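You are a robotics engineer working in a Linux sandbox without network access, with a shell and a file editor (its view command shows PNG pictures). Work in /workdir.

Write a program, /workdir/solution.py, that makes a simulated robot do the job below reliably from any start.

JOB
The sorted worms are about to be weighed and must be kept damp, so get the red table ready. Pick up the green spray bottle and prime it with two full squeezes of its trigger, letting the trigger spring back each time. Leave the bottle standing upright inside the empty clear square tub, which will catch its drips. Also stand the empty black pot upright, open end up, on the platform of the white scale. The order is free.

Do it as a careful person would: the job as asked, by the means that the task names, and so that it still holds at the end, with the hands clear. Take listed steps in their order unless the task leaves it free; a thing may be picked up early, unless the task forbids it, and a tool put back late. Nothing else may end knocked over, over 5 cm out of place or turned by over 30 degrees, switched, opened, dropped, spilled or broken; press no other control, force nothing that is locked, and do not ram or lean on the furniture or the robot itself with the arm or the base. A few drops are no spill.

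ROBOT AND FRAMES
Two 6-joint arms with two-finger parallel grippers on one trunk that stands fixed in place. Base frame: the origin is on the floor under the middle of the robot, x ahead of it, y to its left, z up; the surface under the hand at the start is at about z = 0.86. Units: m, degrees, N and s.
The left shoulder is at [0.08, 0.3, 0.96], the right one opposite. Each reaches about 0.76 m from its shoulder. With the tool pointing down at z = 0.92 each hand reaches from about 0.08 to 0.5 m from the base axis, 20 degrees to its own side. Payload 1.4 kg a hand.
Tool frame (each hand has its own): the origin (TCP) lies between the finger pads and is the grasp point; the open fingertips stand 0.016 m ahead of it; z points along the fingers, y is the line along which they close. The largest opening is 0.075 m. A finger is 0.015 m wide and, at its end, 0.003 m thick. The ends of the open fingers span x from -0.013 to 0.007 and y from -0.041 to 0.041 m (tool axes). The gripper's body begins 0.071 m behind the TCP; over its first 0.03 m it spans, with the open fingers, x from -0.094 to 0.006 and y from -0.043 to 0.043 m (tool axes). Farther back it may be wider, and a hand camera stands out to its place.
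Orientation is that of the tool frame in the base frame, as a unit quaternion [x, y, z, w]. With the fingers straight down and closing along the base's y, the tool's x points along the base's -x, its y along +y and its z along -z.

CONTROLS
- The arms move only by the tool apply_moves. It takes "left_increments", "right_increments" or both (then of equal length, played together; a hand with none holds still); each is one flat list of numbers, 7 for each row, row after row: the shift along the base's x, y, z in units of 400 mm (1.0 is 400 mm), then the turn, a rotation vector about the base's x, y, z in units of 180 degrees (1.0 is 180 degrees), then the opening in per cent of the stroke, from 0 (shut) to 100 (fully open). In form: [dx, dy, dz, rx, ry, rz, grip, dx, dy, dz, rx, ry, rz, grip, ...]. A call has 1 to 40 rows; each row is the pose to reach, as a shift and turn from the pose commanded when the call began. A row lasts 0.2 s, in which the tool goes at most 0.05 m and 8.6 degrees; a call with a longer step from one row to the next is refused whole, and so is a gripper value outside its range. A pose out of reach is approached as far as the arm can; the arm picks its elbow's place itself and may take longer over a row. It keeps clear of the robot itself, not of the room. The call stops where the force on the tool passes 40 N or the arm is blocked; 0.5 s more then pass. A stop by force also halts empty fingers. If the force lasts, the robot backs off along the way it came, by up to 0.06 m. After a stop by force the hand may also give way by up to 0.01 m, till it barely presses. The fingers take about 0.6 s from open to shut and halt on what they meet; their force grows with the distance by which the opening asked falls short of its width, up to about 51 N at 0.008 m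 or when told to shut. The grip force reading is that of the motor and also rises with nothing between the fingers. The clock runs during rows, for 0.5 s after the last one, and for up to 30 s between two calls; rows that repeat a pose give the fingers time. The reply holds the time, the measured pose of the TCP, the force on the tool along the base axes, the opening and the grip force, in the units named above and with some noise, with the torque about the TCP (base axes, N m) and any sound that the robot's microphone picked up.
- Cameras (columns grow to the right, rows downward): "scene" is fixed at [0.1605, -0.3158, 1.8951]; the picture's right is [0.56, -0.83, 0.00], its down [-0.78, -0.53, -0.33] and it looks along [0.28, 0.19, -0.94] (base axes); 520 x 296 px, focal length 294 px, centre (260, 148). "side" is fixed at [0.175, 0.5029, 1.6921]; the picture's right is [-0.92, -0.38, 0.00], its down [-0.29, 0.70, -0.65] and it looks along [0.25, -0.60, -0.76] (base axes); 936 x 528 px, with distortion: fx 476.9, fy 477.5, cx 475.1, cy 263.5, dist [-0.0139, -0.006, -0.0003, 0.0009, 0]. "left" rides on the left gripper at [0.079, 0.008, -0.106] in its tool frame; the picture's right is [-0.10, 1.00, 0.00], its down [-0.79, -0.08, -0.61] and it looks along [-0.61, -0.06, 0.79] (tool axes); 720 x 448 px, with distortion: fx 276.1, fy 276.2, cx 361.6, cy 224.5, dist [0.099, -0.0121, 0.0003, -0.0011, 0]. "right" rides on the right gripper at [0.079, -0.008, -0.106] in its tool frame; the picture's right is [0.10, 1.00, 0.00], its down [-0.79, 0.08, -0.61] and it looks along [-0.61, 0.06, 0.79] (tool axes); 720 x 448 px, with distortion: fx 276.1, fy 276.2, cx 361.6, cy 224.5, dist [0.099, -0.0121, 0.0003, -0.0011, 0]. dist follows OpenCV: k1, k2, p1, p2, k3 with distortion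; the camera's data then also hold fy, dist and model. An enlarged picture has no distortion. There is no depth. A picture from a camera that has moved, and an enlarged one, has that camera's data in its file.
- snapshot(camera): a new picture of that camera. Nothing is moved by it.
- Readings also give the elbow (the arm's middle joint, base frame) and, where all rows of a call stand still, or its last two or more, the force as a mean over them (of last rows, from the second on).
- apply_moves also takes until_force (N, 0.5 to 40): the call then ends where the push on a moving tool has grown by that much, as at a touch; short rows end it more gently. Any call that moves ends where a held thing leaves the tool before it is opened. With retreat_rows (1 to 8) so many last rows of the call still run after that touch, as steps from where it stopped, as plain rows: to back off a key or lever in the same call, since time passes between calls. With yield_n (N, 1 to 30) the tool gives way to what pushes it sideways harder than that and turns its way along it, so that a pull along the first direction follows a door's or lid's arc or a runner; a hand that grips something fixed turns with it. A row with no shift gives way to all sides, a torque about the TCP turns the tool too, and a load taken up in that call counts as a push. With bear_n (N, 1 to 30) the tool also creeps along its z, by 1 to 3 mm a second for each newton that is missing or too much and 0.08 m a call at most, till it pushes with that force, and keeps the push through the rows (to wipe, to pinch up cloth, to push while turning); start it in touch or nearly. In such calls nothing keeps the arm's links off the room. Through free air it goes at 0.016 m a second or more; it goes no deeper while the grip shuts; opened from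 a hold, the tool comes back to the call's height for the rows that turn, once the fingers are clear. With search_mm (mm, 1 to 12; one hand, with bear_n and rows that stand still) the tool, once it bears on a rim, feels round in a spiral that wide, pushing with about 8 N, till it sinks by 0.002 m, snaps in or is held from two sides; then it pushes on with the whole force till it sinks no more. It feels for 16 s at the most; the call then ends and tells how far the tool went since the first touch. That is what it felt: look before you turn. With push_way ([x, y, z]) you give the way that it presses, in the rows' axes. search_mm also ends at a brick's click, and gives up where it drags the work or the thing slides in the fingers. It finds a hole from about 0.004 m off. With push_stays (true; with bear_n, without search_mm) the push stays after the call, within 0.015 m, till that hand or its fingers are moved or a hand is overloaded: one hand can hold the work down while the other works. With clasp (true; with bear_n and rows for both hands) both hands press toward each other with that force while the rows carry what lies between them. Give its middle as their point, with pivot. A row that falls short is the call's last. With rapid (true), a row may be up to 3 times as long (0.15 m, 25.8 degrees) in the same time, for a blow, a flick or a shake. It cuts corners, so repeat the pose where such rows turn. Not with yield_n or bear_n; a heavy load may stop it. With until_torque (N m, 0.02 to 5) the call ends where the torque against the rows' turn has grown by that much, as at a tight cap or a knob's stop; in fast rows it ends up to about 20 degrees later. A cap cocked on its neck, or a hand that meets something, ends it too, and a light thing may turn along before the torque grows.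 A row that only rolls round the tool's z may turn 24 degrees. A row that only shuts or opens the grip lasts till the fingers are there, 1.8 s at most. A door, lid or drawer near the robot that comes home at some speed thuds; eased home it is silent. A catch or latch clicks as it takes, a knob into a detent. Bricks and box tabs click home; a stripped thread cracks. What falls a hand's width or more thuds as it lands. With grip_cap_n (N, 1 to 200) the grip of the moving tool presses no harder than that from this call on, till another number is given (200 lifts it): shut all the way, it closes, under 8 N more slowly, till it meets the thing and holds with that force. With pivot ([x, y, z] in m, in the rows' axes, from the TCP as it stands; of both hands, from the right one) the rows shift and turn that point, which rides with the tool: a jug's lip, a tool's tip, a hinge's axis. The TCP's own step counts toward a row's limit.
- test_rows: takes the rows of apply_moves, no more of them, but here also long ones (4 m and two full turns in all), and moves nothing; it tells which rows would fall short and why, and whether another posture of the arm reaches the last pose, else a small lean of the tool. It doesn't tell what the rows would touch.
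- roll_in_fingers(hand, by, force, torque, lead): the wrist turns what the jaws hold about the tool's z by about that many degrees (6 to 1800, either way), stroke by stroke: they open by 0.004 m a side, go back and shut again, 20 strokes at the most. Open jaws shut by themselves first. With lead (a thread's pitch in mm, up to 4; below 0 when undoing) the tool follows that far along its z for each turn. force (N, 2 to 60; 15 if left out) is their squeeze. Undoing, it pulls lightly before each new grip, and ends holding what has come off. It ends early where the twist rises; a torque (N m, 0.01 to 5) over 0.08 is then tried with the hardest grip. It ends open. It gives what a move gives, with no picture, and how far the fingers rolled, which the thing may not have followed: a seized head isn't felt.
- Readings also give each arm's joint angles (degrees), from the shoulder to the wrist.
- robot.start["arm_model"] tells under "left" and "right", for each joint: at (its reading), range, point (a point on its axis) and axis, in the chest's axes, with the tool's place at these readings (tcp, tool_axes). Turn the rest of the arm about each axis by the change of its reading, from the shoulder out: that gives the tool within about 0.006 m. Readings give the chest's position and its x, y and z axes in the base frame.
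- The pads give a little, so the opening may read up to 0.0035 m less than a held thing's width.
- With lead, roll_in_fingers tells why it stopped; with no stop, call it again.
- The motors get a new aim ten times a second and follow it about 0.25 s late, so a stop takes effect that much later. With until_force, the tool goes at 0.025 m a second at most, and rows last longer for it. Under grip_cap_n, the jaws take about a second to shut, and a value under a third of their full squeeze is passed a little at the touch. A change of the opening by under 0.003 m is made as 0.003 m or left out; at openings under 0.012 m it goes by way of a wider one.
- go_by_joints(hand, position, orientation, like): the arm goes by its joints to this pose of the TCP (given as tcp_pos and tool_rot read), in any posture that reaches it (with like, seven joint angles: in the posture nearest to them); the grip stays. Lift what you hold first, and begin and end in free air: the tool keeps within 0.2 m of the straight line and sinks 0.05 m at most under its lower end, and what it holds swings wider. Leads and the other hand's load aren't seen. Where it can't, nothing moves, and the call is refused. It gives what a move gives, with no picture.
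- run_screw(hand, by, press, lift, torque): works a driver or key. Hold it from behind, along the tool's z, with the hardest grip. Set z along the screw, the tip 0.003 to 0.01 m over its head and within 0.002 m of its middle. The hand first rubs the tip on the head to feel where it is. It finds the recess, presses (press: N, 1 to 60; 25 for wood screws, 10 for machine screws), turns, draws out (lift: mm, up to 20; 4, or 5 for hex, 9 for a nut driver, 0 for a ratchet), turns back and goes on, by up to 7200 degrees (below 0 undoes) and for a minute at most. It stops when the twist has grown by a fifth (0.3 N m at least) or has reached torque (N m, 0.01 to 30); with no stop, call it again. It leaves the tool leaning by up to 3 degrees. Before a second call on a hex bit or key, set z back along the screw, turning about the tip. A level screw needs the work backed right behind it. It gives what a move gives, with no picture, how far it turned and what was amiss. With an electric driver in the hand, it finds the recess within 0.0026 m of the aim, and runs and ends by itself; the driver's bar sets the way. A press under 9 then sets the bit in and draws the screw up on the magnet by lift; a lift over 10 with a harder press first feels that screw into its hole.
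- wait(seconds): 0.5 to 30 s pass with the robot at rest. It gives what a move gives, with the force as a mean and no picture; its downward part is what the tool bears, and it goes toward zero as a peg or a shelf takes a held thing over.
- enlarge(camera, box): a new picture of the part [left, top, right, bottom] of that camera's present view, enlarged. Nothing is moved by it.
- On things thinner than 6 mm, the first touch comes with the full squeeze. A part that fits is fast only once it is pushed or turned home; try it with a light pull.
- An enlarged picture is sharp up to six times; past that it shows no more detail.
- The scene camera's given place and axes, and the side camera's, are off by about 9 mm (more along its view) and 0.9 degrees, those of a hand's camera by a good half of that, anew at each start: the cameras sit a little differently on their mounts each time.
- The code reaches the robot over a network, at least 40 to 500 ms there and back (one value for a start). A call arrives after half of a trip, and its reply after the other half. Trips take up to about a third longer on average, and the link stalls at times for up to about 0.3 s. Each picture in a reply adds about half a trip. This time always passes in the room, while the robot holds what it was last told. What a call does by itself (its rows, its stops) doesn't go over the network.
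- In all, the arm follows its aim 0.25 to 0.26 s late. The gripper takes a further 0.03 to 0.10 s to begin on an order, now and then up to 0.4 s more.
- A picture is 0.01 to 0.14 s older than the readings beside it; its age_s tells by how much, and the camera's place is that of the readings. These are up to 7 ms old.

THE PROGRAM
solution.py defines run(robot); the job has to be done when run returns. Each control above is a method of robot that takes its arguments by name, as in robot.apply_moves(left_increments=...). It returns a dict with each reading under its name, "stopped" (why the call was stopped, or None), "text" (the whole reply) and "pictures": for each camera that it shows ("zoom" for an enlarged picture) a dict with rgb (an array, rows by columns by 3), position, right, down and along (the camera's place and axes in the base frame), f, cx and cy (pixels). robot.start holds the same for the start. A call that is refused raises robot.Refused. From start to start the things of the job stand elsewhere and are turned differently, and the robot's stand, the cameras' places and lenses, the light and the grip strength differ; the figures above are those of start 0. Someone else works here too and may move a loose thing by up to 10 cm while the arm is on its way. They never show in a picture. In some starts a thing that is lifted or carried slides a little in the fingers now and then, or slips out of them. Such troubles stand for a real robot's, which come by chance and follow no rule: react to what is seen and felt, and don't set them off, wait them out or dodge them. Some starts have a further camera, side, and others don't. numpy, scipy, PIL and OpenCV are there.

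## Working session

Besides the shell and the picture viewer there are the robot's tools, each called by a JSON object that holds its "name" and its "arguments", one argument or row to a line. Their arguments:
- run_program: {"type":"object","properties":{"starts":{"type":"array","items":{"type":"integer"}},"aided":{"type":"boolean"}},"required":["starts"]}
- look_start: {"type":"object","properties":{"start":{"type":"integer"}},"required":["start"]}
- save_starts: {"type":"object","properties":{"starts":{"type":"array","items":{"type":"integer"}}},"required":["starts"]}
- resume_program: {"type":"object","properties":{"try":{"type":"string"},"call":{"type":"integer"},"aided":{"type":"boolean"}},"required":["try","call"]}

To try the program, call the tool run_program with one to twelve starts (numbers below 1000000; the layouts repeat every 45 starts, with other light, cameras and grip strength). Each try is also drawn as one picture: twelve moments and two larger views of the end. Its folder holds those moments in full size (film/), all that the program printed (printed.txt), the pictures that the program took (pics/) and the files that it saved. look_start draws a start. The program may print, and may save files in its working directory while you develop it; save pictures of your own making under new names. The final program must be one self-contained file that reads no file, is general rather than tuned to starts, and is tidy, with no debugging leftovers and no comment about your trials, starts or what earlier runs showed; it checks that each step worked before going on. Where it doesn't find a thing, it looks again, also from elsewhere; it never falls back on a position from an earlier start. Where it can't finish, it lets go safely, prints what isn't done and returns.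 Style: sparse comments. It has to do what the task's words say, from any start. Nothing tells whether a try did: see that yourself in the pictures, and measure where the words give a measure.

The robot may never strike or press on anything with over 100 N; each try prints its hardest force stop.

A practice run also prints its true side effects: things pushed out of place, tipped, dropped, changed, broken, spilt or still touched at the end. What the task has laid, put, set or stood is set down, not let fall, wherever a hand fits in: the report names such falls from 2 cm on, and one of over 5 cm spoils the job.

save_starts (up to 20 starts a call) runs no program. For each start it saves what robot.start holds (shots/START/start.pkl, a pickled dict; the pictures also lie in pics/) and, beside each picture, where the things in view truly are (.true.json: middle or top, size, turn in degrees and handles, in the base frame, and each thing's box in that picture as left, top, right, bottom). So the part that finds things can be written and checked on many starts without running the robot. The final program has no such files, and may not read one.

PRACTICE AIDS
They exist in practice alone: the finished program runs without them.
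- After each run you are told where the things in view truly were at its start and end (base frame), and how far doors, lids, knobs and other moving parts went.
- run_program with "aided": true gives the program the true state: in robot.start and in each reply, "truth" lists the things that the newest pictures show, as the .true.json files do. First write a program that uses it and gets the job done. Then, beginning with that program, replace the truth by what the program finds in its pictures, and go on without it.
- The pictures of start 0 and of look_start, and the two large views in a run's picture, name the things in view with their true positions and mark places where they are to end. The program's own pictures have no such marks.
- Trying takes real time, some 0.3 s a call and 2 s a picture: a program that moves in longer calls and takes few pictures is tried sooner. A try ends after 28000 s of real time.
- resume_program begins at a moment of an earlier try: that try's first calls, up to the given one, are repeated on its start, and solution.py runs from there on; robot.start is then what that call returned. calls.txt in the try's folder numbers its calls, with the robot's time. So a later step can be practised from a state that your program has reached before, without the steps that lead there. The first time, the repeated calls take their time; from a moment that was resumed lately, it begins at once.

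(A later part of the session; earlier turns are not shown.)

```bash
cd /workdir && cat src/f_eyes.py src/a_geo.py src/c_shapes.py
```

```text
# ---------------------------------------------------------------- finding things

WORKSPACE = (0.25, -0.65), (0.95, 0.75)
FAR = 0.03, 0.03, 0.02, 4, 4, 12
NEAR = 0.01, 0.01, 0.008, 2, 2, 6
CLOSE = 0.004, 0.004, 0.004, 1.5, 1.5, 4
HELD = 0.004, 0.004, 0.007, 7, 7, 7
Sighting = namedtuple('Sighting', 'pose match lookout')


def track(view, name, expected, spread, pivot):
    """A thing's pose in a hand camera's picture, or None if it is not about where it is expected."""
    shape, centre = POT_CLOSE if name == 'pot' else THINGS[name].shape, apply(expected, pivot)
    shifts = grid(0.006 * round(spread[0] / 0.003), 0.006, 0.006 * (np.arange(-2, 3) if spread is HELD else np.arange(-5, 6)))
    guesses = []
    for lean in grid(14 * (spread is HELD), 7):
        T = about(centre, from_rotvec(np.radians(lean))) @ expected
        scores = scan(shape, view, T, shifts, 0.008)
        guesses += [(scores[index], shifted(T, shifts[index])) for index in np.argsort(-scores)[:300]]
    starts = [expected]
    for _, T in sorted(guesses, key=first, reverse=True)[:300]:
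        if len(starts) < 5 and all(norm(offset(T, other)[:3]) > 0.012 for other in starts):
            starts.append(T)
    T, match = best_fit(shape, [view], starts, spread, 0.008, expected, pivot)
    for _ in range(3):
        if name == 'bottle':
            around = [turned(T, a) for a in (0, -15, 15)]
        else:
            around = [shifted(T, shift) for shift in grid(0.014, 0.014, (-0.008, 0, 0.008))]
        before, (T, match) = match, max((T, match), best_fit(shape, [view], around, spread, 0.005, expected, pivot), key=second)
        if match < before + 0.02:
            break
    SHOW('track', view, name, T, match, expected, spread, pivot)
    return T if match > THINGS[name].match * (0.65 if spread in (CLOSE, HELD) else 0.8) else None


class Lookout:
    """A camera that overlooks the table. Its error shows as a shift, which a thing at a hand reveals."""

    def __init__(self, robot, camera):
        self.robot, self.camera, self.shift, self.last = robot, camera, np.zeros(3), {}
        self.view = View(robot.start['pictures'][camera])
        self.doubt, lean = {'scene': (0.024, 1), 'side': (0.015, 1)}.get(camera, (0.04, 5))
        self.on_table, self.in_detail = (0.02, 0.02, 0.003, lean - 0.7, lean - 0.7, 20), (0.02, 0.02, 0.012, lean, lean, 20)

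    def refresh(self):
        self.view = View(self.robot.snapshot(camera=self.camera)['pictures'][self.camera])

    def masked(self, view, covers):
        return view.without([(points - self.shift, margin) for points, margin in covers])

    def candidates(self, name, low, high, z, covers=()):
        thing, view = THINGS[name], self.masked(self.view, covers)
        fits = [best_fit(thing.shape, [view], [turned(T, a) for a in thing.turns], self.on_table, 0.012)
                for T in likely_places(thing.shape, view, low, high, z, thing.yaws, 5)]
        return sorted((item for item in fits if item[1] > 0.7 * thing.match), key=second, reverse=True)

    def enlarged(self, point, radius):
        middle, half = self.view.project(point), radius / self.view.pixel(point)
        box = np.clip([middle - half, middle + half], 0, self.view.size).astype(int)
        if (box[1] - box[0]).min() < 16:
            return self.view
        return View(self.robot.enlarge(camera=self.camera, box=box.ravel().tolist())['pictures']['zoom'])

    def inspect(self, name, T, covers):
        """A closer look at a thing that seems to stand at T."""
        thing = THINGS[name]
        view = self.masked(self.enlarged(apply(T, thing.shape.middle), thing.shape.radius + 0.04), covers)
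        seen, match = best_fit(thing.shape, [view], [turned(T, a) for a in thing.turns], self.in_detail, 0.012)
        SHOW(self.camera, view, name, seen, match, T)
        return on_level(view, thing.shape, seen, T[2, 3]), match

    def find(self, name, covers, near=None, z=TABLE, steady=False):
        """A sighting of a thing, sought near a pose or else on the whole table; None if it is not seen.

        A half hidden thing fits in many ways, so with steady the last sighting stands unless another is clearly better.
        """
        area = WORKSPACE if near is None else [near[:2, 3] - self.shift[:2] + side * 0.175 for side in (-1, 1)]
        best, candidates = Sighting(None, THINGS[name].match, self), self.candidates(name, *area, z, covers)[:3]
        if steady and self.unmoved(name, covers) > max([best.match] + [rough - 0.15 for _, rough in candidates]):
            DBG('steady', self.camera, name, [round(float(r), 2) for _, r in candidates])
            return self.last[name]
        for T, rough in candidates:
            if rough > best.match - 0.05 or best.pose is None:
                best = max(best, Sighting(*self.inspect(name, T, covers), self), key=second)
                if best.match > THINGS[name].match + 0.15:
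                    break
        return None if best.pose is None else best

    def align(self, name, T):
        """Learns the shift from a thing whose pose a hand knows."""
        thing = THINGS[name]
        guess, shifts = shifted(T, -self.shift), grid(0.07, 0.007)
        guess = shifted(guess, shifts[scan(thing.shape, self.view, guess, shifts, 0.007).argmax()])
        view = self.enlarged(apply(guess, thing.shape.middle), thing.shape.radius + 0.04)
        starts = [shifted(guess, shift) for shift in grid(0.01, 0.01)]
        seen, match = best_fit(thing.shape, [view], starts, (0.02, 0.02, 0.012, 3, 3, 6), 0.012, guess)
        SHOW(self.camera + ' align', view, name, seen, match, guess)
        if match > 0.85 * thing.match:
            ray = seen[:3, 3] - view.pose[:3, 3]
            self.shift = T[:3, 3] - seen[:3, 3] - ray * (T[2, 3] - seen[2, 3]) / ray[2]
            self.doubt = 0.004 * norm(ray) / abs(ray[2]) / match
            DBG('align', self.camera, name, match, self.shift * 1000)

    def unmoved(self, name, covers):
        """How well the picture shows a thing where this camera last saw it."""
        if name not in self.last:
            return 0.0
        T = self.last[name].pose
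        seen, match = fit(THINGS[name].shape, [self.masked(self.view, covers)], T, self.on_table, 0.012)
        SHOW(self.camera + ' unmoved', self.view, name, seen, match, T)
        return match * (apart(seen, T) < 0.012)

    def confirms(self, name, covers):
        self.refresh()
        return self.unmoved(name, covers) > THINGS[name].match


def agreed(sightings):
    """One pose from the sightings of a thing: their mean where they agree, else the best match."""
    poses = [shifted(pose, lookout.shift) for pose, _, lookout in sightings]
    lead = poses[np.argmax([sighting.match for sighting in sightings])]
    weights = [(apart(T, lead) < 0.08) / sighting.lookout.doubt ** 2 for T, sighting in zip(poses, sightings)]
    return frame(np.average([T[:3, 3] for T in poses], axis=0, weights=weights), lead[:3, :3])

"""Prime the spray bottle, stand it in the tub, and stand the pot on the scale."""
import itertools
from collections import Counter, namedtuple
from contextlib import contextmanager, suppress
from copy import copy
from operator import itemgetter

import cv2
import numpy as np
from numpy.linalg import inv, norm
from scipy.spatial import ConvexHull
from scipy.spatial.transform import Rotation

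TABLE = 0.86
UP = np.array([0.0, 0.0, 1.0])
first, second = itemgetter(0), itemgetter(1)


# ---------------------------------------------------------------- geometry

def spin(axis, degrees):
    c, s = np.cos(np.radians(degrees)), np.sin(np.radians(degrees))
    return np.array({'x': [[1, 0, 0], [0, c, -s], [0, s, c]],
                     'y': [[c, 0, s], [0, 1, 0], [-s, 0, c]],
                     'z': [[c, -s, 0], [s, c, 0], [0, 0, 1]]}[axis], float)


def from_rotvec(w):
    return cv2.Rodrigues(np.array(w, float))[0]


def to_rotvec(R):
    return Rotation.from_matrix(R[:3, :3]).as_rotvec()


def frame(p=(0, 0, 0), R=np.eye(3)):
    T = np.eye(4)
    T[:3, :3], T[:3, 3] = R, p
    return T


def standing(x, y, yaw=0.0, z=TABLE):
    return frame((x, y, z), spin('z', yaw))


def pointing(heading, pitch, roll=0.0):
    """Tool axes with the fingers along a heading, pitched below the horizontal."""
    return spin('z', heading) @ spin('y', 90 + pitch) @ spin('z', roll)


def apply(T, points):
    return np.asarray(points) @ T[:3, :3].T + T[:3, 3]


def shifted(T, by):
    return frame(T[:3, 3] + by, T[:3, :3])


def about(point, R):
    return frame(point - R @ point, R)


def offset(A, B):
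    """Shift and turn (radians) that take pose A to pose B."""
    return np.r_[B[:3, 3] - A[:3, 3], to_rotvec(B[:3, :3] @ A[:3, :3].T)]


def moved(T, by):
    return frame(T[:3, 3] + by[:3], from_rotvec(by[3:]) @ T[:3, :3])


def apart(A, B):
    return norm(A[:2, 3] - B[:2, 3])


def bearing(v):
    return np.degrees(np.arctan2(v[1], v[0]))


def wrap(degrees):
    return (degrees + 180) % 360 - 180


def ramp(value, low, high):
    return np.clip((value - low) / (high - low), 0, 1)


# ---------------------------------------------------------------- the things

def ring(z, half_x, half_y=None, power=2.0, count=32):
    a = np.linspace(0, 2 * np.pi, count, endpoint=False)
    x, y = (np.sign(w) * np.abs(w) ** (2 / power) for w in (np.cos(a), np.sin(a)))
    return np.column_stack([half_x * x, (half_y or half_x) * y, np.full(count, z)])


def rounded(z, half_x, half_y, radius, centre=(0, 0)):
    a = np.radians([90 * corner + 22.5 * k for corner in range(4) for k in range(5)])
    signs = np.repeat([[1, 1], [-1, 1], [-1, -1], [1, -1]], 5, axis=0)
    flat = signs * [half_x - radius, half_y - radius] + radius * np.column_stack([np.cos(a), np.sin(a)])
    return np.column_stack([flat + centre, np.full(20, z)])


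def slab(profile, half):
    """A side profile of (x, z) in mm, given a thickness."""
    return np.array([[x, side * half, z] for x, z in profile for side in (-1, 1)]) / 1000


def stack(*layers):
    return np.vstack(layers)


def closed(loop):
    return np.vstack([loop, loop[:1]])


# The bottle's origin is under its neck, with the nozzle along +x.
BOTTLE = Shape([
    (stack(ring(0.003, 0.0376, 0.0244, 2.9), ring(0.008, 0.040, 0.0244, 2.9), ring(0.077, 0.040, 0.0244, 2.9),
           ring(0.0877, 0.0376, 0.023, 2.6), ring(0.1337, 0.0146)), GREEN),
    (stack(ring(0.125, 0.0132, count=16), ring(0.1616, 0.0132, count=16)), GREEN),
    (stack(ring(0.1616, 0.0163), ring(0.18, 0.0163)), ORANGE),
    (stack(ring(0.18, 0.011, count=16), ring(0.193, 0.011, count=16)), ORANGE),
    (slab([(44, 203.3), (43, 223.4), (-22.4, 220), (-31.5, 213.4), (-15.7, 191.8), (12.2, 194)], 11.3), WHITE),
    (slab([(-31.5, 213.4), (-39.4, 184.4), (-33.3, 180.8), (-15.7, 191.8)], 11.2), WHITE),
    (slab([(44, 205.8), (57.6, 205.8), (57.6, 220.6), (44, 220.6)], 7.4), ORANGE),
    (slab([(40.2, 201), (31.3, 201), (39.8, 173.3), (46.7, 173.3)], 6.3), ORANGE),
    (slab([(39.8, 173.3), (46.7, 173.3), (43.5, 155), (38.6, 155)], 6.3), ORANGE)])

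POT_HEIGHT, POT_RADIUS = 0.1523, 0.0648
POT = Shape([(stack(ring(0.0, 0.0494, count=48), ring(0.1417, 0.0601, count=48)), DARK),
             (stack(ring(0.1417, POT_RADIUS, count=48), ring(POT_HEIGHT, POT_RADIUS, count=48)), DARK)])
POT_CLOSE = Shape(POT.parts, [(closed(ring(z, POT_RADIUS, count=48)), ANY) for z in (0.1417, POT_HEIGHT)])
LYING = frame((-0.075, 0, 0.049), spin('y', 83.8))  # the pot on its side, with the open end toward +x
FALLEN_POT = Shape([(apply(LYING, points), colour) for points, colour in POT.parts])

# The scale's origin is under the middle of its body, with the keys toward -y.
PLATFORM = np.array([0.0, 0.023, 0.029])
SCALE = Shape([(stack(*(rounded(z, 0.1043, 0.096, 0.0066) for z in (0.0075, 0.0195))), WHITE),
               (stack(*(rounded(z, 0.1015, 0.0693, 0.0035, PLATFORM[:2]) for z in (0.0195, PLATFORM[2]))), WHITE)],
              [(closed(ring(0.023, 0.010) + [x, -0.0683, 0]), ANY) for x in (-0.0802, 0.0802)]
              + [(closed(rounded(0.0225, 0.0338, 0.0146, 0.001, (0, -0.0702))), ANY)])

TUB_HEIGHT, TUB_FLOOR = 0.079, 0.004
TUB = Shape(lines=[(closed(rounded(0.0774, 0.0934, 0.0934, 0.031)), WIRE),
                   (closed(rounded(0.0026, 0.076, 0.076, 0.0244)), WIRE)])

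# The open left gripper's outline as its camera sees it, in mm of the tool frame; the right one is its mirror image.
FINGER_OUTLINE = (
    [(-44.8, -37.5, -37.1), (-17.5, -37.5, 3.5), (-5.4, -37.5, 16.4), (4.7, -37.5, 16.3), (6.8, -39.1, 14.2),
     (7.1, -43.6, -12.7), (7.7, -60.3, -54.4), (7.7, -60.4, -62.2), (-25.0, -60.0, -62.5)],
    [(-27.0, 61.4, -69.1), (5.3, 61.3, -69.1), (7.5, 59.4, -50.2), (7.5, 44.1, -13.4), (6.8, 39.7, 13.7),
     (5.9, 37.5, 14.9), (-4.0, 37.5, 15.0), (-15.2, 37.5, 3.0), (-35.0, 37.6, -28.5)],
    [(8.5, 34.9, -64.2), (7.8, 4.9, -64.0)])
```

```bash
cd /workdir && sed -n 34,62p runs/040_start9/log.txt | cut -c1-240; tail -5 runs/040_start9/printed.txt | cut -c1-300
```

```text
Setback: toppled on purpose
89s parked left [ 0.4 -1.9 -5.8]
   #16 scene bottle 0.67 (0.681,0.126,0.861 y9 t1) d[-3.6  2.1  1.2]
   #17 scene pot 0.21 (0.914,0.821,0.854 y-1 t1) d[20.4 20.1 -6.7]
   #18 scene pot 0.34 (0.665,-0.481,0.868 y5 t0) d[-0.7  6.2  8.3]
   #19 scene pot 0.26 (0.732,-0.474,0.855 y1 t0) d[ 3.1 -6.1 -5.3]
   #20 scene scale 0.98 (0.615,0.378,0.864 y169 t0) d[-3.3 -0.1  4.3]
   #21 scene tub 0.97 (0.364,-0.149,0.863 y35 t0) d[-1.9  2.6  3.9]
   #22 side bottle 0.68 (0.679,0.139,0.858 y10 t0) d[-0.4 -1.3 -1.2]
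   #23 side pot 0.24 (0.814,-0.368,0.856 y4 t1) d[-1.9 -4.6 -4. ]
   #24 side pot 0.25 (0.779,-0.493,0.864 y-5 t1) d[0.3 7.8 3.8]
   #25 side pot 0.18 (0.722,-0.308,0.851 y7 t0) d[ -2.1 -14.   -9.1]
   #26 side scale 0.92 (0.616,0.393,0.861 y170 t1) d[-0.1 -0.4 -0.5]
   #27 side tub 0.95 (0.364,-0.131,0.863 y35 t0) d[2.8 3.8 2.5]
89s observe {bottle:(0.695,0.143,0.860 y10 t0) pot:(0.477,0.437,0.927 y-32 t54) scale:(0.632,0.396,0.861 y169 t0) tub:(0.378,-0.133,0.860 y35 t0)} {bottle:2 pot:0 scale:2 tub:2}
   #28 scene fallen pot 0.31 (0.692,-0.479,0.853 y-6 t0) d[ 1.3 -3.7 -6.3]
   #29 scene fallen pot 0.33 (0.705,-0.579,0.861 y-39 t0) d[0.1 1.4 1.1]
   #30 scene fallen pot 0.30 (0.666,-0.492,0.853 y-98 t0) d[ 8.  -6.3 -6.7]
   #31 side fallen pot 0.33 (0.853,-0.501,0.864 y-5 t0) d[6.7 0.8 3.2]
   #32 side fallen pot 0.36 (0.804,-0.500,0.858 y-11 t1) d[-0.2 -0.8 -2.1]
   #33 side fallen pot 0.27 (0.842,-0.584,0.850 y99 t0) d[-1.1 -9.7 -9.4]
89s fallen [] []
   #34 left pot 0.39 (0.271,-0.675,0.856 y9 t16) d[  4.2 -12.4  -3.8]
108s observe {bottle:(0.695,0.143,0.860 y10 t0) pot:(0.271,-0.662,0.860 y9 t0) scale:(0.632,0.396,0.861 y169 t0) tub:(0.378,-0.133,0.860 y35 t0)} {pot:1}
114s parked left [ 2.2 -0.7 -0.1]
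    truth black [0.222, 0.285, 0.792] 39.0 2 [0.713, 0.872]
   #35 track pot 0.19 (0.245,-0.708,0.883 y8 t7) d[-25.4 -46.4  23.5]
Setback: the right camera does not see the pot where it was
122s parked right [ 1.4 -0.8 -0.7]
Not done: stand the pot on the scale
```

View /workdir/runs/040_start9/film.png

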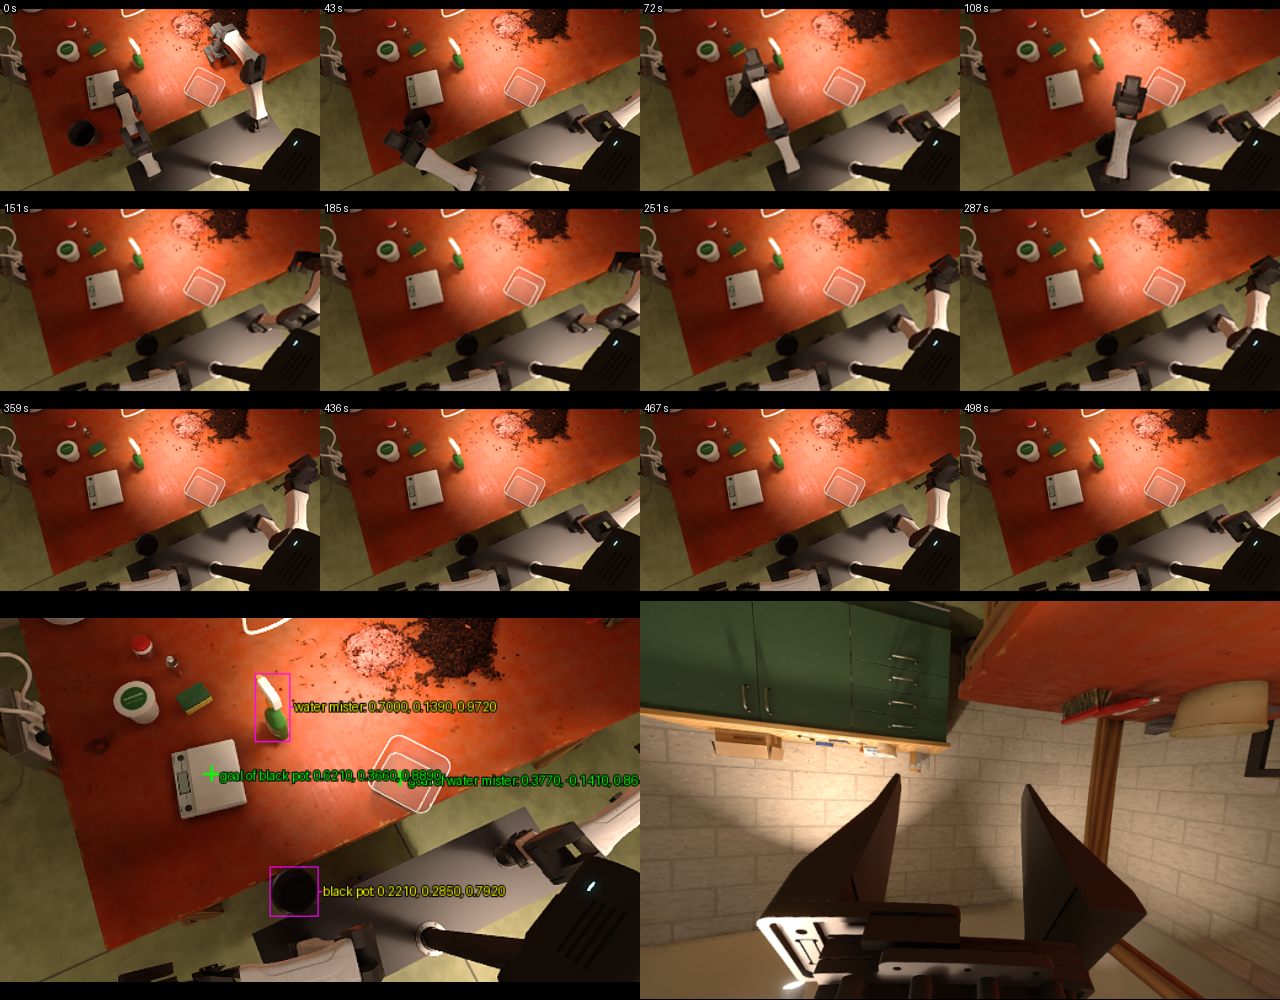

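```bash
cd /workdir && cat src/e_plan.py src/z_debug.py; cat x_topple.py x_blind.py
```

```text
# ---------------------------------------------------------------- planning

# yaws and turns: the headings tried in a search and in a fit; match: the least that counts as seen;
# blocks (x, half x, half y, rounding, height) stand for it as an obstacle, balls when it is carried.
Thing = namedtuple('Thing', 'shape yaws turns match weight blocks balls')
THINGS = {
    'bottle': Thing(BOTTLE, range(0, 360, 90), range(0, 360, 45), 0.36, 6.0,
                    [(0, 0.016, 0, 0.026, 0.135), (0.009, 0.036, 0, 0.014, 0.224)],
                    np.array([[x, 0, z, 0.026] for x in (-0.016, 0.016) for z in (0.024, 0.07)] + [[0.03, 0, 0.19, 0.03]])),
    'pot': Thing(POT, [0], [0], 0.33, 1.0, [(0, 0, 0, POT_RADIUS, POT_HEIGHT)],
                 np.array([[*point, 0.02] for z, r in ((0.018, 0.033), (0.08, 0.038), (0.14, 0.046))
                           for point in ring(z, r, count=8)])),
    'scale': Thing(SCALE, range(0, 90, 10), range(0, 360, 90), 0.45, None, [(0, 0.105, 0.096, 0, 0.03)], NO_BALLS),
    'tub': Thing(TUB, range(0, 90, 10), [0], 0.4, None, [(0, 0.064, 0.064, 0.032, TUB_HEIGHT)], NO_BALLS),
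    'fallen pot': Thing(FALLEN_POT, range(0, 360, 20), (0, 180), 0.42, None, [], NO_BALLS)}
NAMES = 'bottle', 'pot', 'scale', 'tub'

# pose: the tool in the thing's frame; near and far: (back, up) of the places to look from; width: the opening when it holds.
Grasp = namedtuple('Grasp', 'pose opening cost near far width')


def head_grasps(angle):
    """The bottle's head by its sides, from behind (0) or from the front (180)."""
    for pitch, cost in ((15, 0), (25, 0.2), (6, 0.5)) if angle == 0 else ((15, 0.3), (25, 0.2), (5, 0.5)):
        pose = frame((0.002 if angle == 0 else 0.01, 0, 0.205), pointing(angle, pitch))
        yield Grasp(pose, STROKE, cost, (0.08, 0.005), (0.17, 0.02), (0.015, 0.03))


def tail_grasps():
    """The back end of the head, for a bottle at the limit of reach."""
    for pitch in (5, -5):
        yield Grasp(frame((-0.02, 0, 0.205), pointing(0, pitch)), STROKE, 2.0, (0.07, 0.005), (0.15, 0.02), (0.015, 0.03))


def neck_grasps(angle):
    """The bottle's neck, with the fingers passing the trigger and the head's tail; at full reach, with their tips."""
    side = abs(angle)
    opening = STROKE if side > 140 or side < 50 else 0.052 if side < 95 else 0.042
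    aside = np.sign(angle) * {110: 0.003, 120: 0.003, 130: 0.003, 150: -0.007, 160: -0.004}.get(side, 0)
    for pitch, short, cost in ((0, 0.005, 0.7 + 0.4 * (10 < side < 70)), (-9, 0.005, 0.8), (-3, 0.013, 4), (-9, 0.014, 4)):
        pose = frame((0, 0, 0.143), pointing(angle, pitch)) @ frame((0, aside, -short))
        cost += {110: 0.5, 120: 1.2, 130: 2.5, 140: np.inf, 150: 3.0, 160: 0.8}.get(side, 0)
        yield Grasp(pose, opening, cost, (0.08, 0), (0.17, 0.04), (0.018, 0.037))


def rim_grasps():
    """The pot's rim, one finger inside and one outside."""
    for pitch, cost in ((45, 0), (32, 0.1), (22, 0.4), (16, 1.0)):
        depth = 0.02 if pitch > 20 else 0.016
        for angle, side in itertools.product(range(0, 360, 15), (-1, 1)):
            tip = frame((0.012, side * 0.06, POT_HEIGHT - depth), spin('x', -6 * side) @ pointing(0, pitch))
            pose = frame(R=spin('z', angle)) @ tip @ frame((-0.006, 0, -0.016))
            yield Grasp(pose, 0.05, cost, (0.018, 0.046), (0.08, 0.07), (0.0015, 0.02))


def pinch_grasps():
    """One finger before the trigger and one behind the collar; the width is that with the trigger pressed home."""
    for pitch, cost in ((-6, 0), (0, 0.1)):
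        yield Grasp(frame((0.015, 0.006, 0.152), pointing(-90, pitch)), STROKE, cost, (0.085, 0), (0.1, 0), (0.043, 0.054))


ANGLES = range(-170, 181, 10)
HOLDS, NECKS = list(head_grasps(0)), {angle: list(neck_grasps(angle)) for angle in ANGLES}
GRASPS = {'bottle': sum(NECKS.values(), [*HOLDS, *head_grasps(180), *tail_grasps()]), 'pot': list(rim_grasps())}


def on_side(T):
    return T[2, 2] < 0.5


def stand_off(T, grasp, by=None):
    """The tool pose T of a grasp, drawn back and up; for a thing on its side, up is along its axis."""
    thing, (back, up) = T @ inv(grasp.pose), by or grasp.near
    axis = thing[:3, 2] if on_side(thing) else UP
    away = np.cross(axis, T[:3, 1])
    return shifted(T, back * away / norm(away) + up * axis)


def obstacles(where, *but):
    return [(T @ frame((x, 0, 0)), *size) for name, T in where.items() if name not in but for x, *size in THINGS[name].blocks]


def strain(arm, T, grasp, blocks):
    """The cost of taking or leaving a thing with the tool at T: infinite where that is out of reach or too tight."""
    if abs(wrap(heading_of(T) - bearing(T[:3, 3] - arm.base))) > 75 or arm.room(T) < 2:
        return np.inf
    poses = T, stand_off(T, grasp)
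    room, gap = arm.room(*poses), min(arm.gap(P, blocks) for P in poses)
    if room < 2 or gap < -0.006:
        return np.inf
    missed = sum(apart(T, miss) < 0.03 and norm(offset(T, miss)[3:]) < 0.25 for miss in arm.misses)
    return 3 * ramp(room, 20, 2) ** 2 + 3 * ramp(gap, 0.045, 0.008) ** 2 + 30 * ramp(gap, 0.007, -0.006) + 1.5 * missed


def ways_to_take(arms, where, name, grasps):
    """(cost, arm, grasp) for each possible grasp, cheapest first."""
    blocks = obstacles(where, name)
    ways = [(grasp.cost + strain(arm, where[name] @ grasp.pose, grasp, blocks), arm, grasp) for arm in arms for grasp in grasps]
    return sorted((way for way in ways if way[0] < np.inf), key=first)


def nearest_grasp(arms, T, grasps):
    """The arm and grasp that come closest to reaching a thing."""
    return min(itertools.product(arms, grasps), key=lambda way: norm(apply(T @ way[1].pose, -way[0].tool) - way[0].base))


def best_place(arm, name, grasp, held, where, targets, sliding, limit=np.inf):
    """The cheapest of the (cost, target) given, for a thing that lies at held in the tool frame; sliding is preferred."""
    options, tool, blocks, thing = [], inv(held), obstacles(where, name), THINGS[name]
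    for cost, target in targets:
        if cost >= limit or len(options) >= 40 and cost > sorted(cost for cost, _ in options)[11]:
            break
        cost += strain(arm, target @ tool, grasp, blocks)
        if cost < limit:
            options.append((cost, target))
    lifts = [(cost + arm.burden(T @ tool, thing.weight) + 5 * sliding, T) for cost, T in options]
    best = min([(limit, None)] + lifts, key=first)
    for cost, target in by_cost(options)[:12 * sliding]:
        if cost < best[0] and arm.route(where[name] @ tool, target @ tool, blocks, placed(held, thing.balls), level=True):
            return cost, target
    return best


def best_transfer(arms, where, name, targets, sliding):
    """The cheapest (cost, arm, grasp) that brings a thing to one of the targets."""
    best = np.inf, None, None
    for cost, arm, grasp in ways_to_take(arms, where, name, GRASPS[name]):
        more, target = best_place(arm, name, grasp, inv(grasp.pose), where, targets, sliding, best[0] - cost)
        if target is not None:
            best = cost + more, arm, grasp
    return best


def by_cost(options):
    return sorted(options, key=first)


def tub_targets(where):
    x, y = where['tub'][:2, 3]
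    return [(0, standing(x, y, yaw, TABLE + TUB_FLOOR)) for yaw in range(-90, 91, 10)]


def platform_targets(where):
    """Poses for the pot; for a far scale it may be set on its near edge, leaning a little toward the robot."""
    targets = []
    for x, y, lean in itertools.product((0, -0.02, 0.02, -0.035, 0.035), (0, -0.008, 0.008), (0, 5, 10)):
        spot = apply(where['scale'], PLATFORM + [x, y, 0])
        cost, leaning = 100 * abs(y) + 40 * abs(x) + 0.2 * lean, about(spot - [0.049, 0, 0], spin('y', -lean))
        targets += [(cost, leaning @ standing(*spot[:2], yaw, spot[2])) for yaw in range(0, 360, 15)]
    return by_cost(targets)


def free_spots(where, name):
    """(cost, x, y) of places on the table with room for a thing, cheaper where it can slide straight there."""
    blocks, radius = obstacles(where, name), 0.042 if name == 'bottle' else POT_RADIUS
    here = where[name][:2, 3]
    spots = [(x, y) for x in np.arange(0.48, 0.76, 0.03) for y in np.arange(-0.42 if x < 0.64 else -0.33, 0.4, 0.03)]
    for spot in spots + [here]:
        gap = clearance(np.array([[*spot, TABLE, radius]]), blocks)
        if gap > 0.012:
            way = clearance(np.array([[*point, TABLE, radius] for point in np.linspace(here, spot, 10)[1:]]), blocks)
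            yield 2 * ramp(gap, 0.06, 0.012) ** 2 + 3 * ramp(way, 0.02, -0.03) + 2 * norm(here - spot), *spot


def turning_targets(right, where):
    """Places for the bottle, cheapest where the right hand can take its head from behind, at once or after more turns."""
    targets, blocks, neck, offs = [], obstacles(where, 'bottle'), NECKS[0][0], np.array(ANGLES)
    angle_costs = np.array([[NECKS[-wrap(off - heading)][0].cost for off in offs] for heading in offs])
    for cost, x, y in by_cost(free_spots(where, 'bottle'))[:140]:
        out = np.array([x, y]) - right.base[:2]
        poses = [standing(x, y, bearing(out) + off) for off in offs]
        ready = np.array([min(hold.cost + strain(right, T @ hold.pose, hold, blocks) for hold in HOLDS) for T in poses])
        rest = np.where(ready < 2, ready + (offs / 60) ** 2 + 3 * ramp(y, -0.24, -0.42),
                        14 + abs(offs) / 20 + 20 * max(norm(out) - 0.62, 0))
        sweep = np.array([strain(right, T @ neck.pose, neck, blocks) for T in poses])
        for _, i, j in itertools.product(range(2), *[np.flatnonzero(sweep < np.inf)] * 2):
            turn = 3 + angle_costs[i] + sweep[i] + 2 * sweep[min(i, j):max(i, j) + 1].max()
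            rest = np.minimum(rest, turn + np.roll(rest, i - j))
        targets += zip(cost + rest, poses)
    return by_cost(targets)


def priming_place(left, right, held, where):
    """(cost, pose, grasp): a place for the bottle low over a flat spot that both hands reach, and the left hand's pinch."""
    blocks, best, tool = obstacles(where, 'bottle'), (np.inf, None, None), inv(held)
    spots = [(cost, (x, y, TABLE)) for cost, x, y in free_spots(where, 'bottle')]
    if 'scale' in where:
        spots += [(4.5, apply(where['scale'], PLATFORM + [x, 0, 0])) for x in (0, -0.04, 0.04)]
    places = itertools.product(spots, (0.035, 0.06, 0.09, 0.12), range(-20, 101, 10), pinch_grasps())
    for cost, spot, lift, yaw, grasp in by_cost((cost + 20 * lift + grasp.cost, spot, lift, yaw, grasp)
                                                for (cost, spot), lift, yaw, grasp in places if norm(spot - left.base) < 0.78):
        if cost >= best[0]:
            break
        T = standing(*spot[:2], yaw, spot[2] + lift)
        hold, pinch = T @ tool, T @ grasp.pose
        before = stand_off(pinch, grasp, grasp.far)
        cost += right.burden(hold, THINGS['bottle'].weight)
        room = cost < best[0] and min(right.room(hold), left.room(pinch, before))
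        cost += 2 * ramp(room, 22, 5) ** 2 + 3 * ramp(left.joints(pinch)[0][2], 50, 25) ** 2
        if room > 5 and cost < best[0]:
            gap = min(right.gap(hold, blocks), left.gap(pinch, blocks), left.gap(before, blocks))
            cost += 4 * ramp(gap, 0.05, 0.015) ** 2
            if gap > 0.015 and cost < best[0]:
                best = cost, T, grasp
    return best

np.set_printoptions(precision=1,suppress=True,linewidth=200)
_S=dict(n=0,t=0,calls=0,truth={})
def LOG(arm,part,reply):
    _S['t']=reply.get('time',_S['t'])
    if part is not None:
        import pickle
        _S.setdefault('moves',[]).append(dict(t=_S['t'],hand=arm.hand,aim=arm.joints(part[-1])[0],read=arm.joints(arm.pose)[0],pose=arm.pose,goal=arm.goal,w=arm.weight,load=len(arm.load),force=np.array(reply[arm.hand+'_ft_force']),torque=reply[arm.hand+'_wrist_torque'],trim=arm.trim,opening=arm.opening,n=len(part),lever=(arm.pose[:3,3]-arm.skeleton(arm.joints(arm.pose)[0])[:3])@spin('z',arm.joints(arm.pose)[0][0])[:,0]))
        pickle.dump(_S['moves'],open('moves.pkl','wb'))
    if 'out of reach' in reply['text']: print('  OUT OF REACH',[l for l in reply['text'].split('\n') if 'reach' in l][:1])
    if reply.get('stopped'): print('  STOPPED',reply['stopped'])
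    for l in reply['text'].split('\n'):
        if not any(l.startswith(k) for k in('time','left','right','chest')) and l.strip() and part is not None: print('  TEXT',l[:200])
    for t in reply.get('truth',None) or []:
        if t['name'] in('water mister','black pot') and part is None:
            new=(t.get('centre'),t.get('yaw'),t.get('tilt'),t.get('foot_top_z'))
            if _S['truth'].get(t['name'])!=new: print('    truth',t['name'][:5],*new)
            _S['truth'][t['name']]=new
def tilt(T): return np.degrees(np.arccos(np.clip(T[2, 2], -1, 1)))
def _fmt(a):
    if isinstance(a,dict): return '{'+' '.join(f'{k}:{_fmt(v)}' for k,v in a.items())+'}'
    if isinstance(a,np.ndarray) and a.shape==(4,4): return f'({a[0,3]:.3f},{a[1,3]:.3f},{a[2,3]:.3f} y{bearing(a[:,0]):.0f} t{tilt(a):.0f})'
    if isinstance(a,Grasp): return f'z{a.pose[2,3]:.3f} a{wrap(bearing(a.pose[:,1])-90):.0f} p{-np.degrees(np.arcsin(a.pose[2,2])):.0f}'
    if isinstance(a,float): return f'{a:.4g}'
    return str(a)
def DBG(*a): print(f"{_S['t']:.0f}s",*map(_fmt,a),flush=True)
_init=View.__init__
def _keep(self,picture,pose=None): _init(self,picture,pose); self.picture=picture
View.__init__=_keep
def SHOW(tag,view,name,T,match,expected,spread=None,pivot=None):
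    shape=POT_CLOSE if name=='pot' and spread else THINGS[name].shape; _S['n']+=1
    import pickle
    pickle.dump(dict(tag=tag,picture={**view.picture,'rgb':cv2.imencode('.jpg',view.picture['rgb'],[1,97])[1]},pose=view.pose,name=name,T=T,match=match,expected=expected,spread=spread,pivot=pivot),open(f"v{_S['n']:03d}.pkl",'wb'))
    im=(255*np.clip(view.rgb[:,:,::-1]/255,0,1)**.7).astype(np.uint8).copy()
    if T is not None:
        X,n,c=shape.outline(view,T,4)
        for u in view.project(apply(T,X)):
            if abs(u).max()<5000: cv2.circle(im,tuple(np.round(u).astype(int).tolist()),1,(255,255,0),-1)
    if tag.startswith('track'): im=im[::-1,::-1].copy()
    im=cv2.resize(im,(520,320),interpolation=cv2.INTER_AREA)
    cv2.putText(im,f"{_S['n']} {_S['t']:.0f}s {tag} {name} {match:.2f}",(4,18),0,.6,(0,255,255),2)
    cv2.imwrite(f"v{_S['n']:03d}_{tag.split()[0]}.jpg",im)
    print(f"   #{_S['n']} {tag} {name} {match:.2f} {_fmt(T)} d{offset(expected,T)[:3]*1000}")
_run=run
def run(robot):
    import io,contextlib,traceback,sys
    with open('log.txt','w') as f, contextlib.redirect_stdout(f):
        try: _run(robot)
        except Exception: traceback.print_exc(file=f)
    print(open('log.txt').read().strip().split('\n')[-1][-200:])

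_todo=Job.left_to_do
def _only_pot(self): return [s for s in _todo(self) if 'pot' in s[0]]
Job.left_to_do=_only_pot
_tend=Job.tend_pot
def _topple(self):
    if getattr(self,'toppled',False): return _tend(self)
    rng=np.random.default_rng(int(self.robot.start['pictures']['scene']['rgb'].sum()))
    self.take('pot', lambda: best_transfer(self.arms, self.where, 'pot', platform_targets(self.where), False))
    self.toppled=True; arm,held=self.load.arm,self.load.held
    self.carry(shifted(self.where['pot'],.09*UP))
    here=self.where['pot']; blocks=obstacles(self.where,'pot'); plat=self.where['scale'][:3,3]
    A=rng.choice([0,20,160,180,205,270,300,335])
    for k in range(6000):
        a=A+rng.normal(0,5+k/100); spot=here[:3,3]+rng.uniform(0,.7)*(plat-here[:3,3])+rng.normal(0,.03,3); spot[0]=max(spot[0],.47)
        T=frame(spot,spin('z',a)@spin('y',80-k/100*(k<2500)-25*(k>=2500))@spin('z',rng.uniform(0,360)))
        T=shifted(T,(TABLE+.025-apply(T,POT.points)[:,2].min())*UP); P=T@inv(held)
        if arm.room(P)>10 and arm.gap(P,blocks)>.03 and clearance(placed(T,THINGS['pot'].balls),blocks)>.015 and norm(offset(arm.goal,P)[3:])<1.9 and T[0,3]+.12*T[0,2]>.44: break
    DBG('TOPPLE toward',a,T,k)
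    self.carry(shifted(T,.03*UP)); self.carry(T); arm.set_grip(.05); arm.unload()
    arm.play([shifted(arm.goal,.05*T[:3,2]+.02*UP)]); arm.at_work=None; self.robot.wait(seconds=2)
    raise Setback('toppled on purpose')
Job.tend_pot=_topple

_cand=Lookout.candidates
def _blind(self,name,*a):
    which=list(THINGS)[int(self.robot.start['pictures']['scene']['rgb'].sum())%4]
    if self.camera in('scene','side') and name==which:
        print('BLIND',name); return []
    return _cand(self,name,*a)
Lookout.candidates=_blind
```

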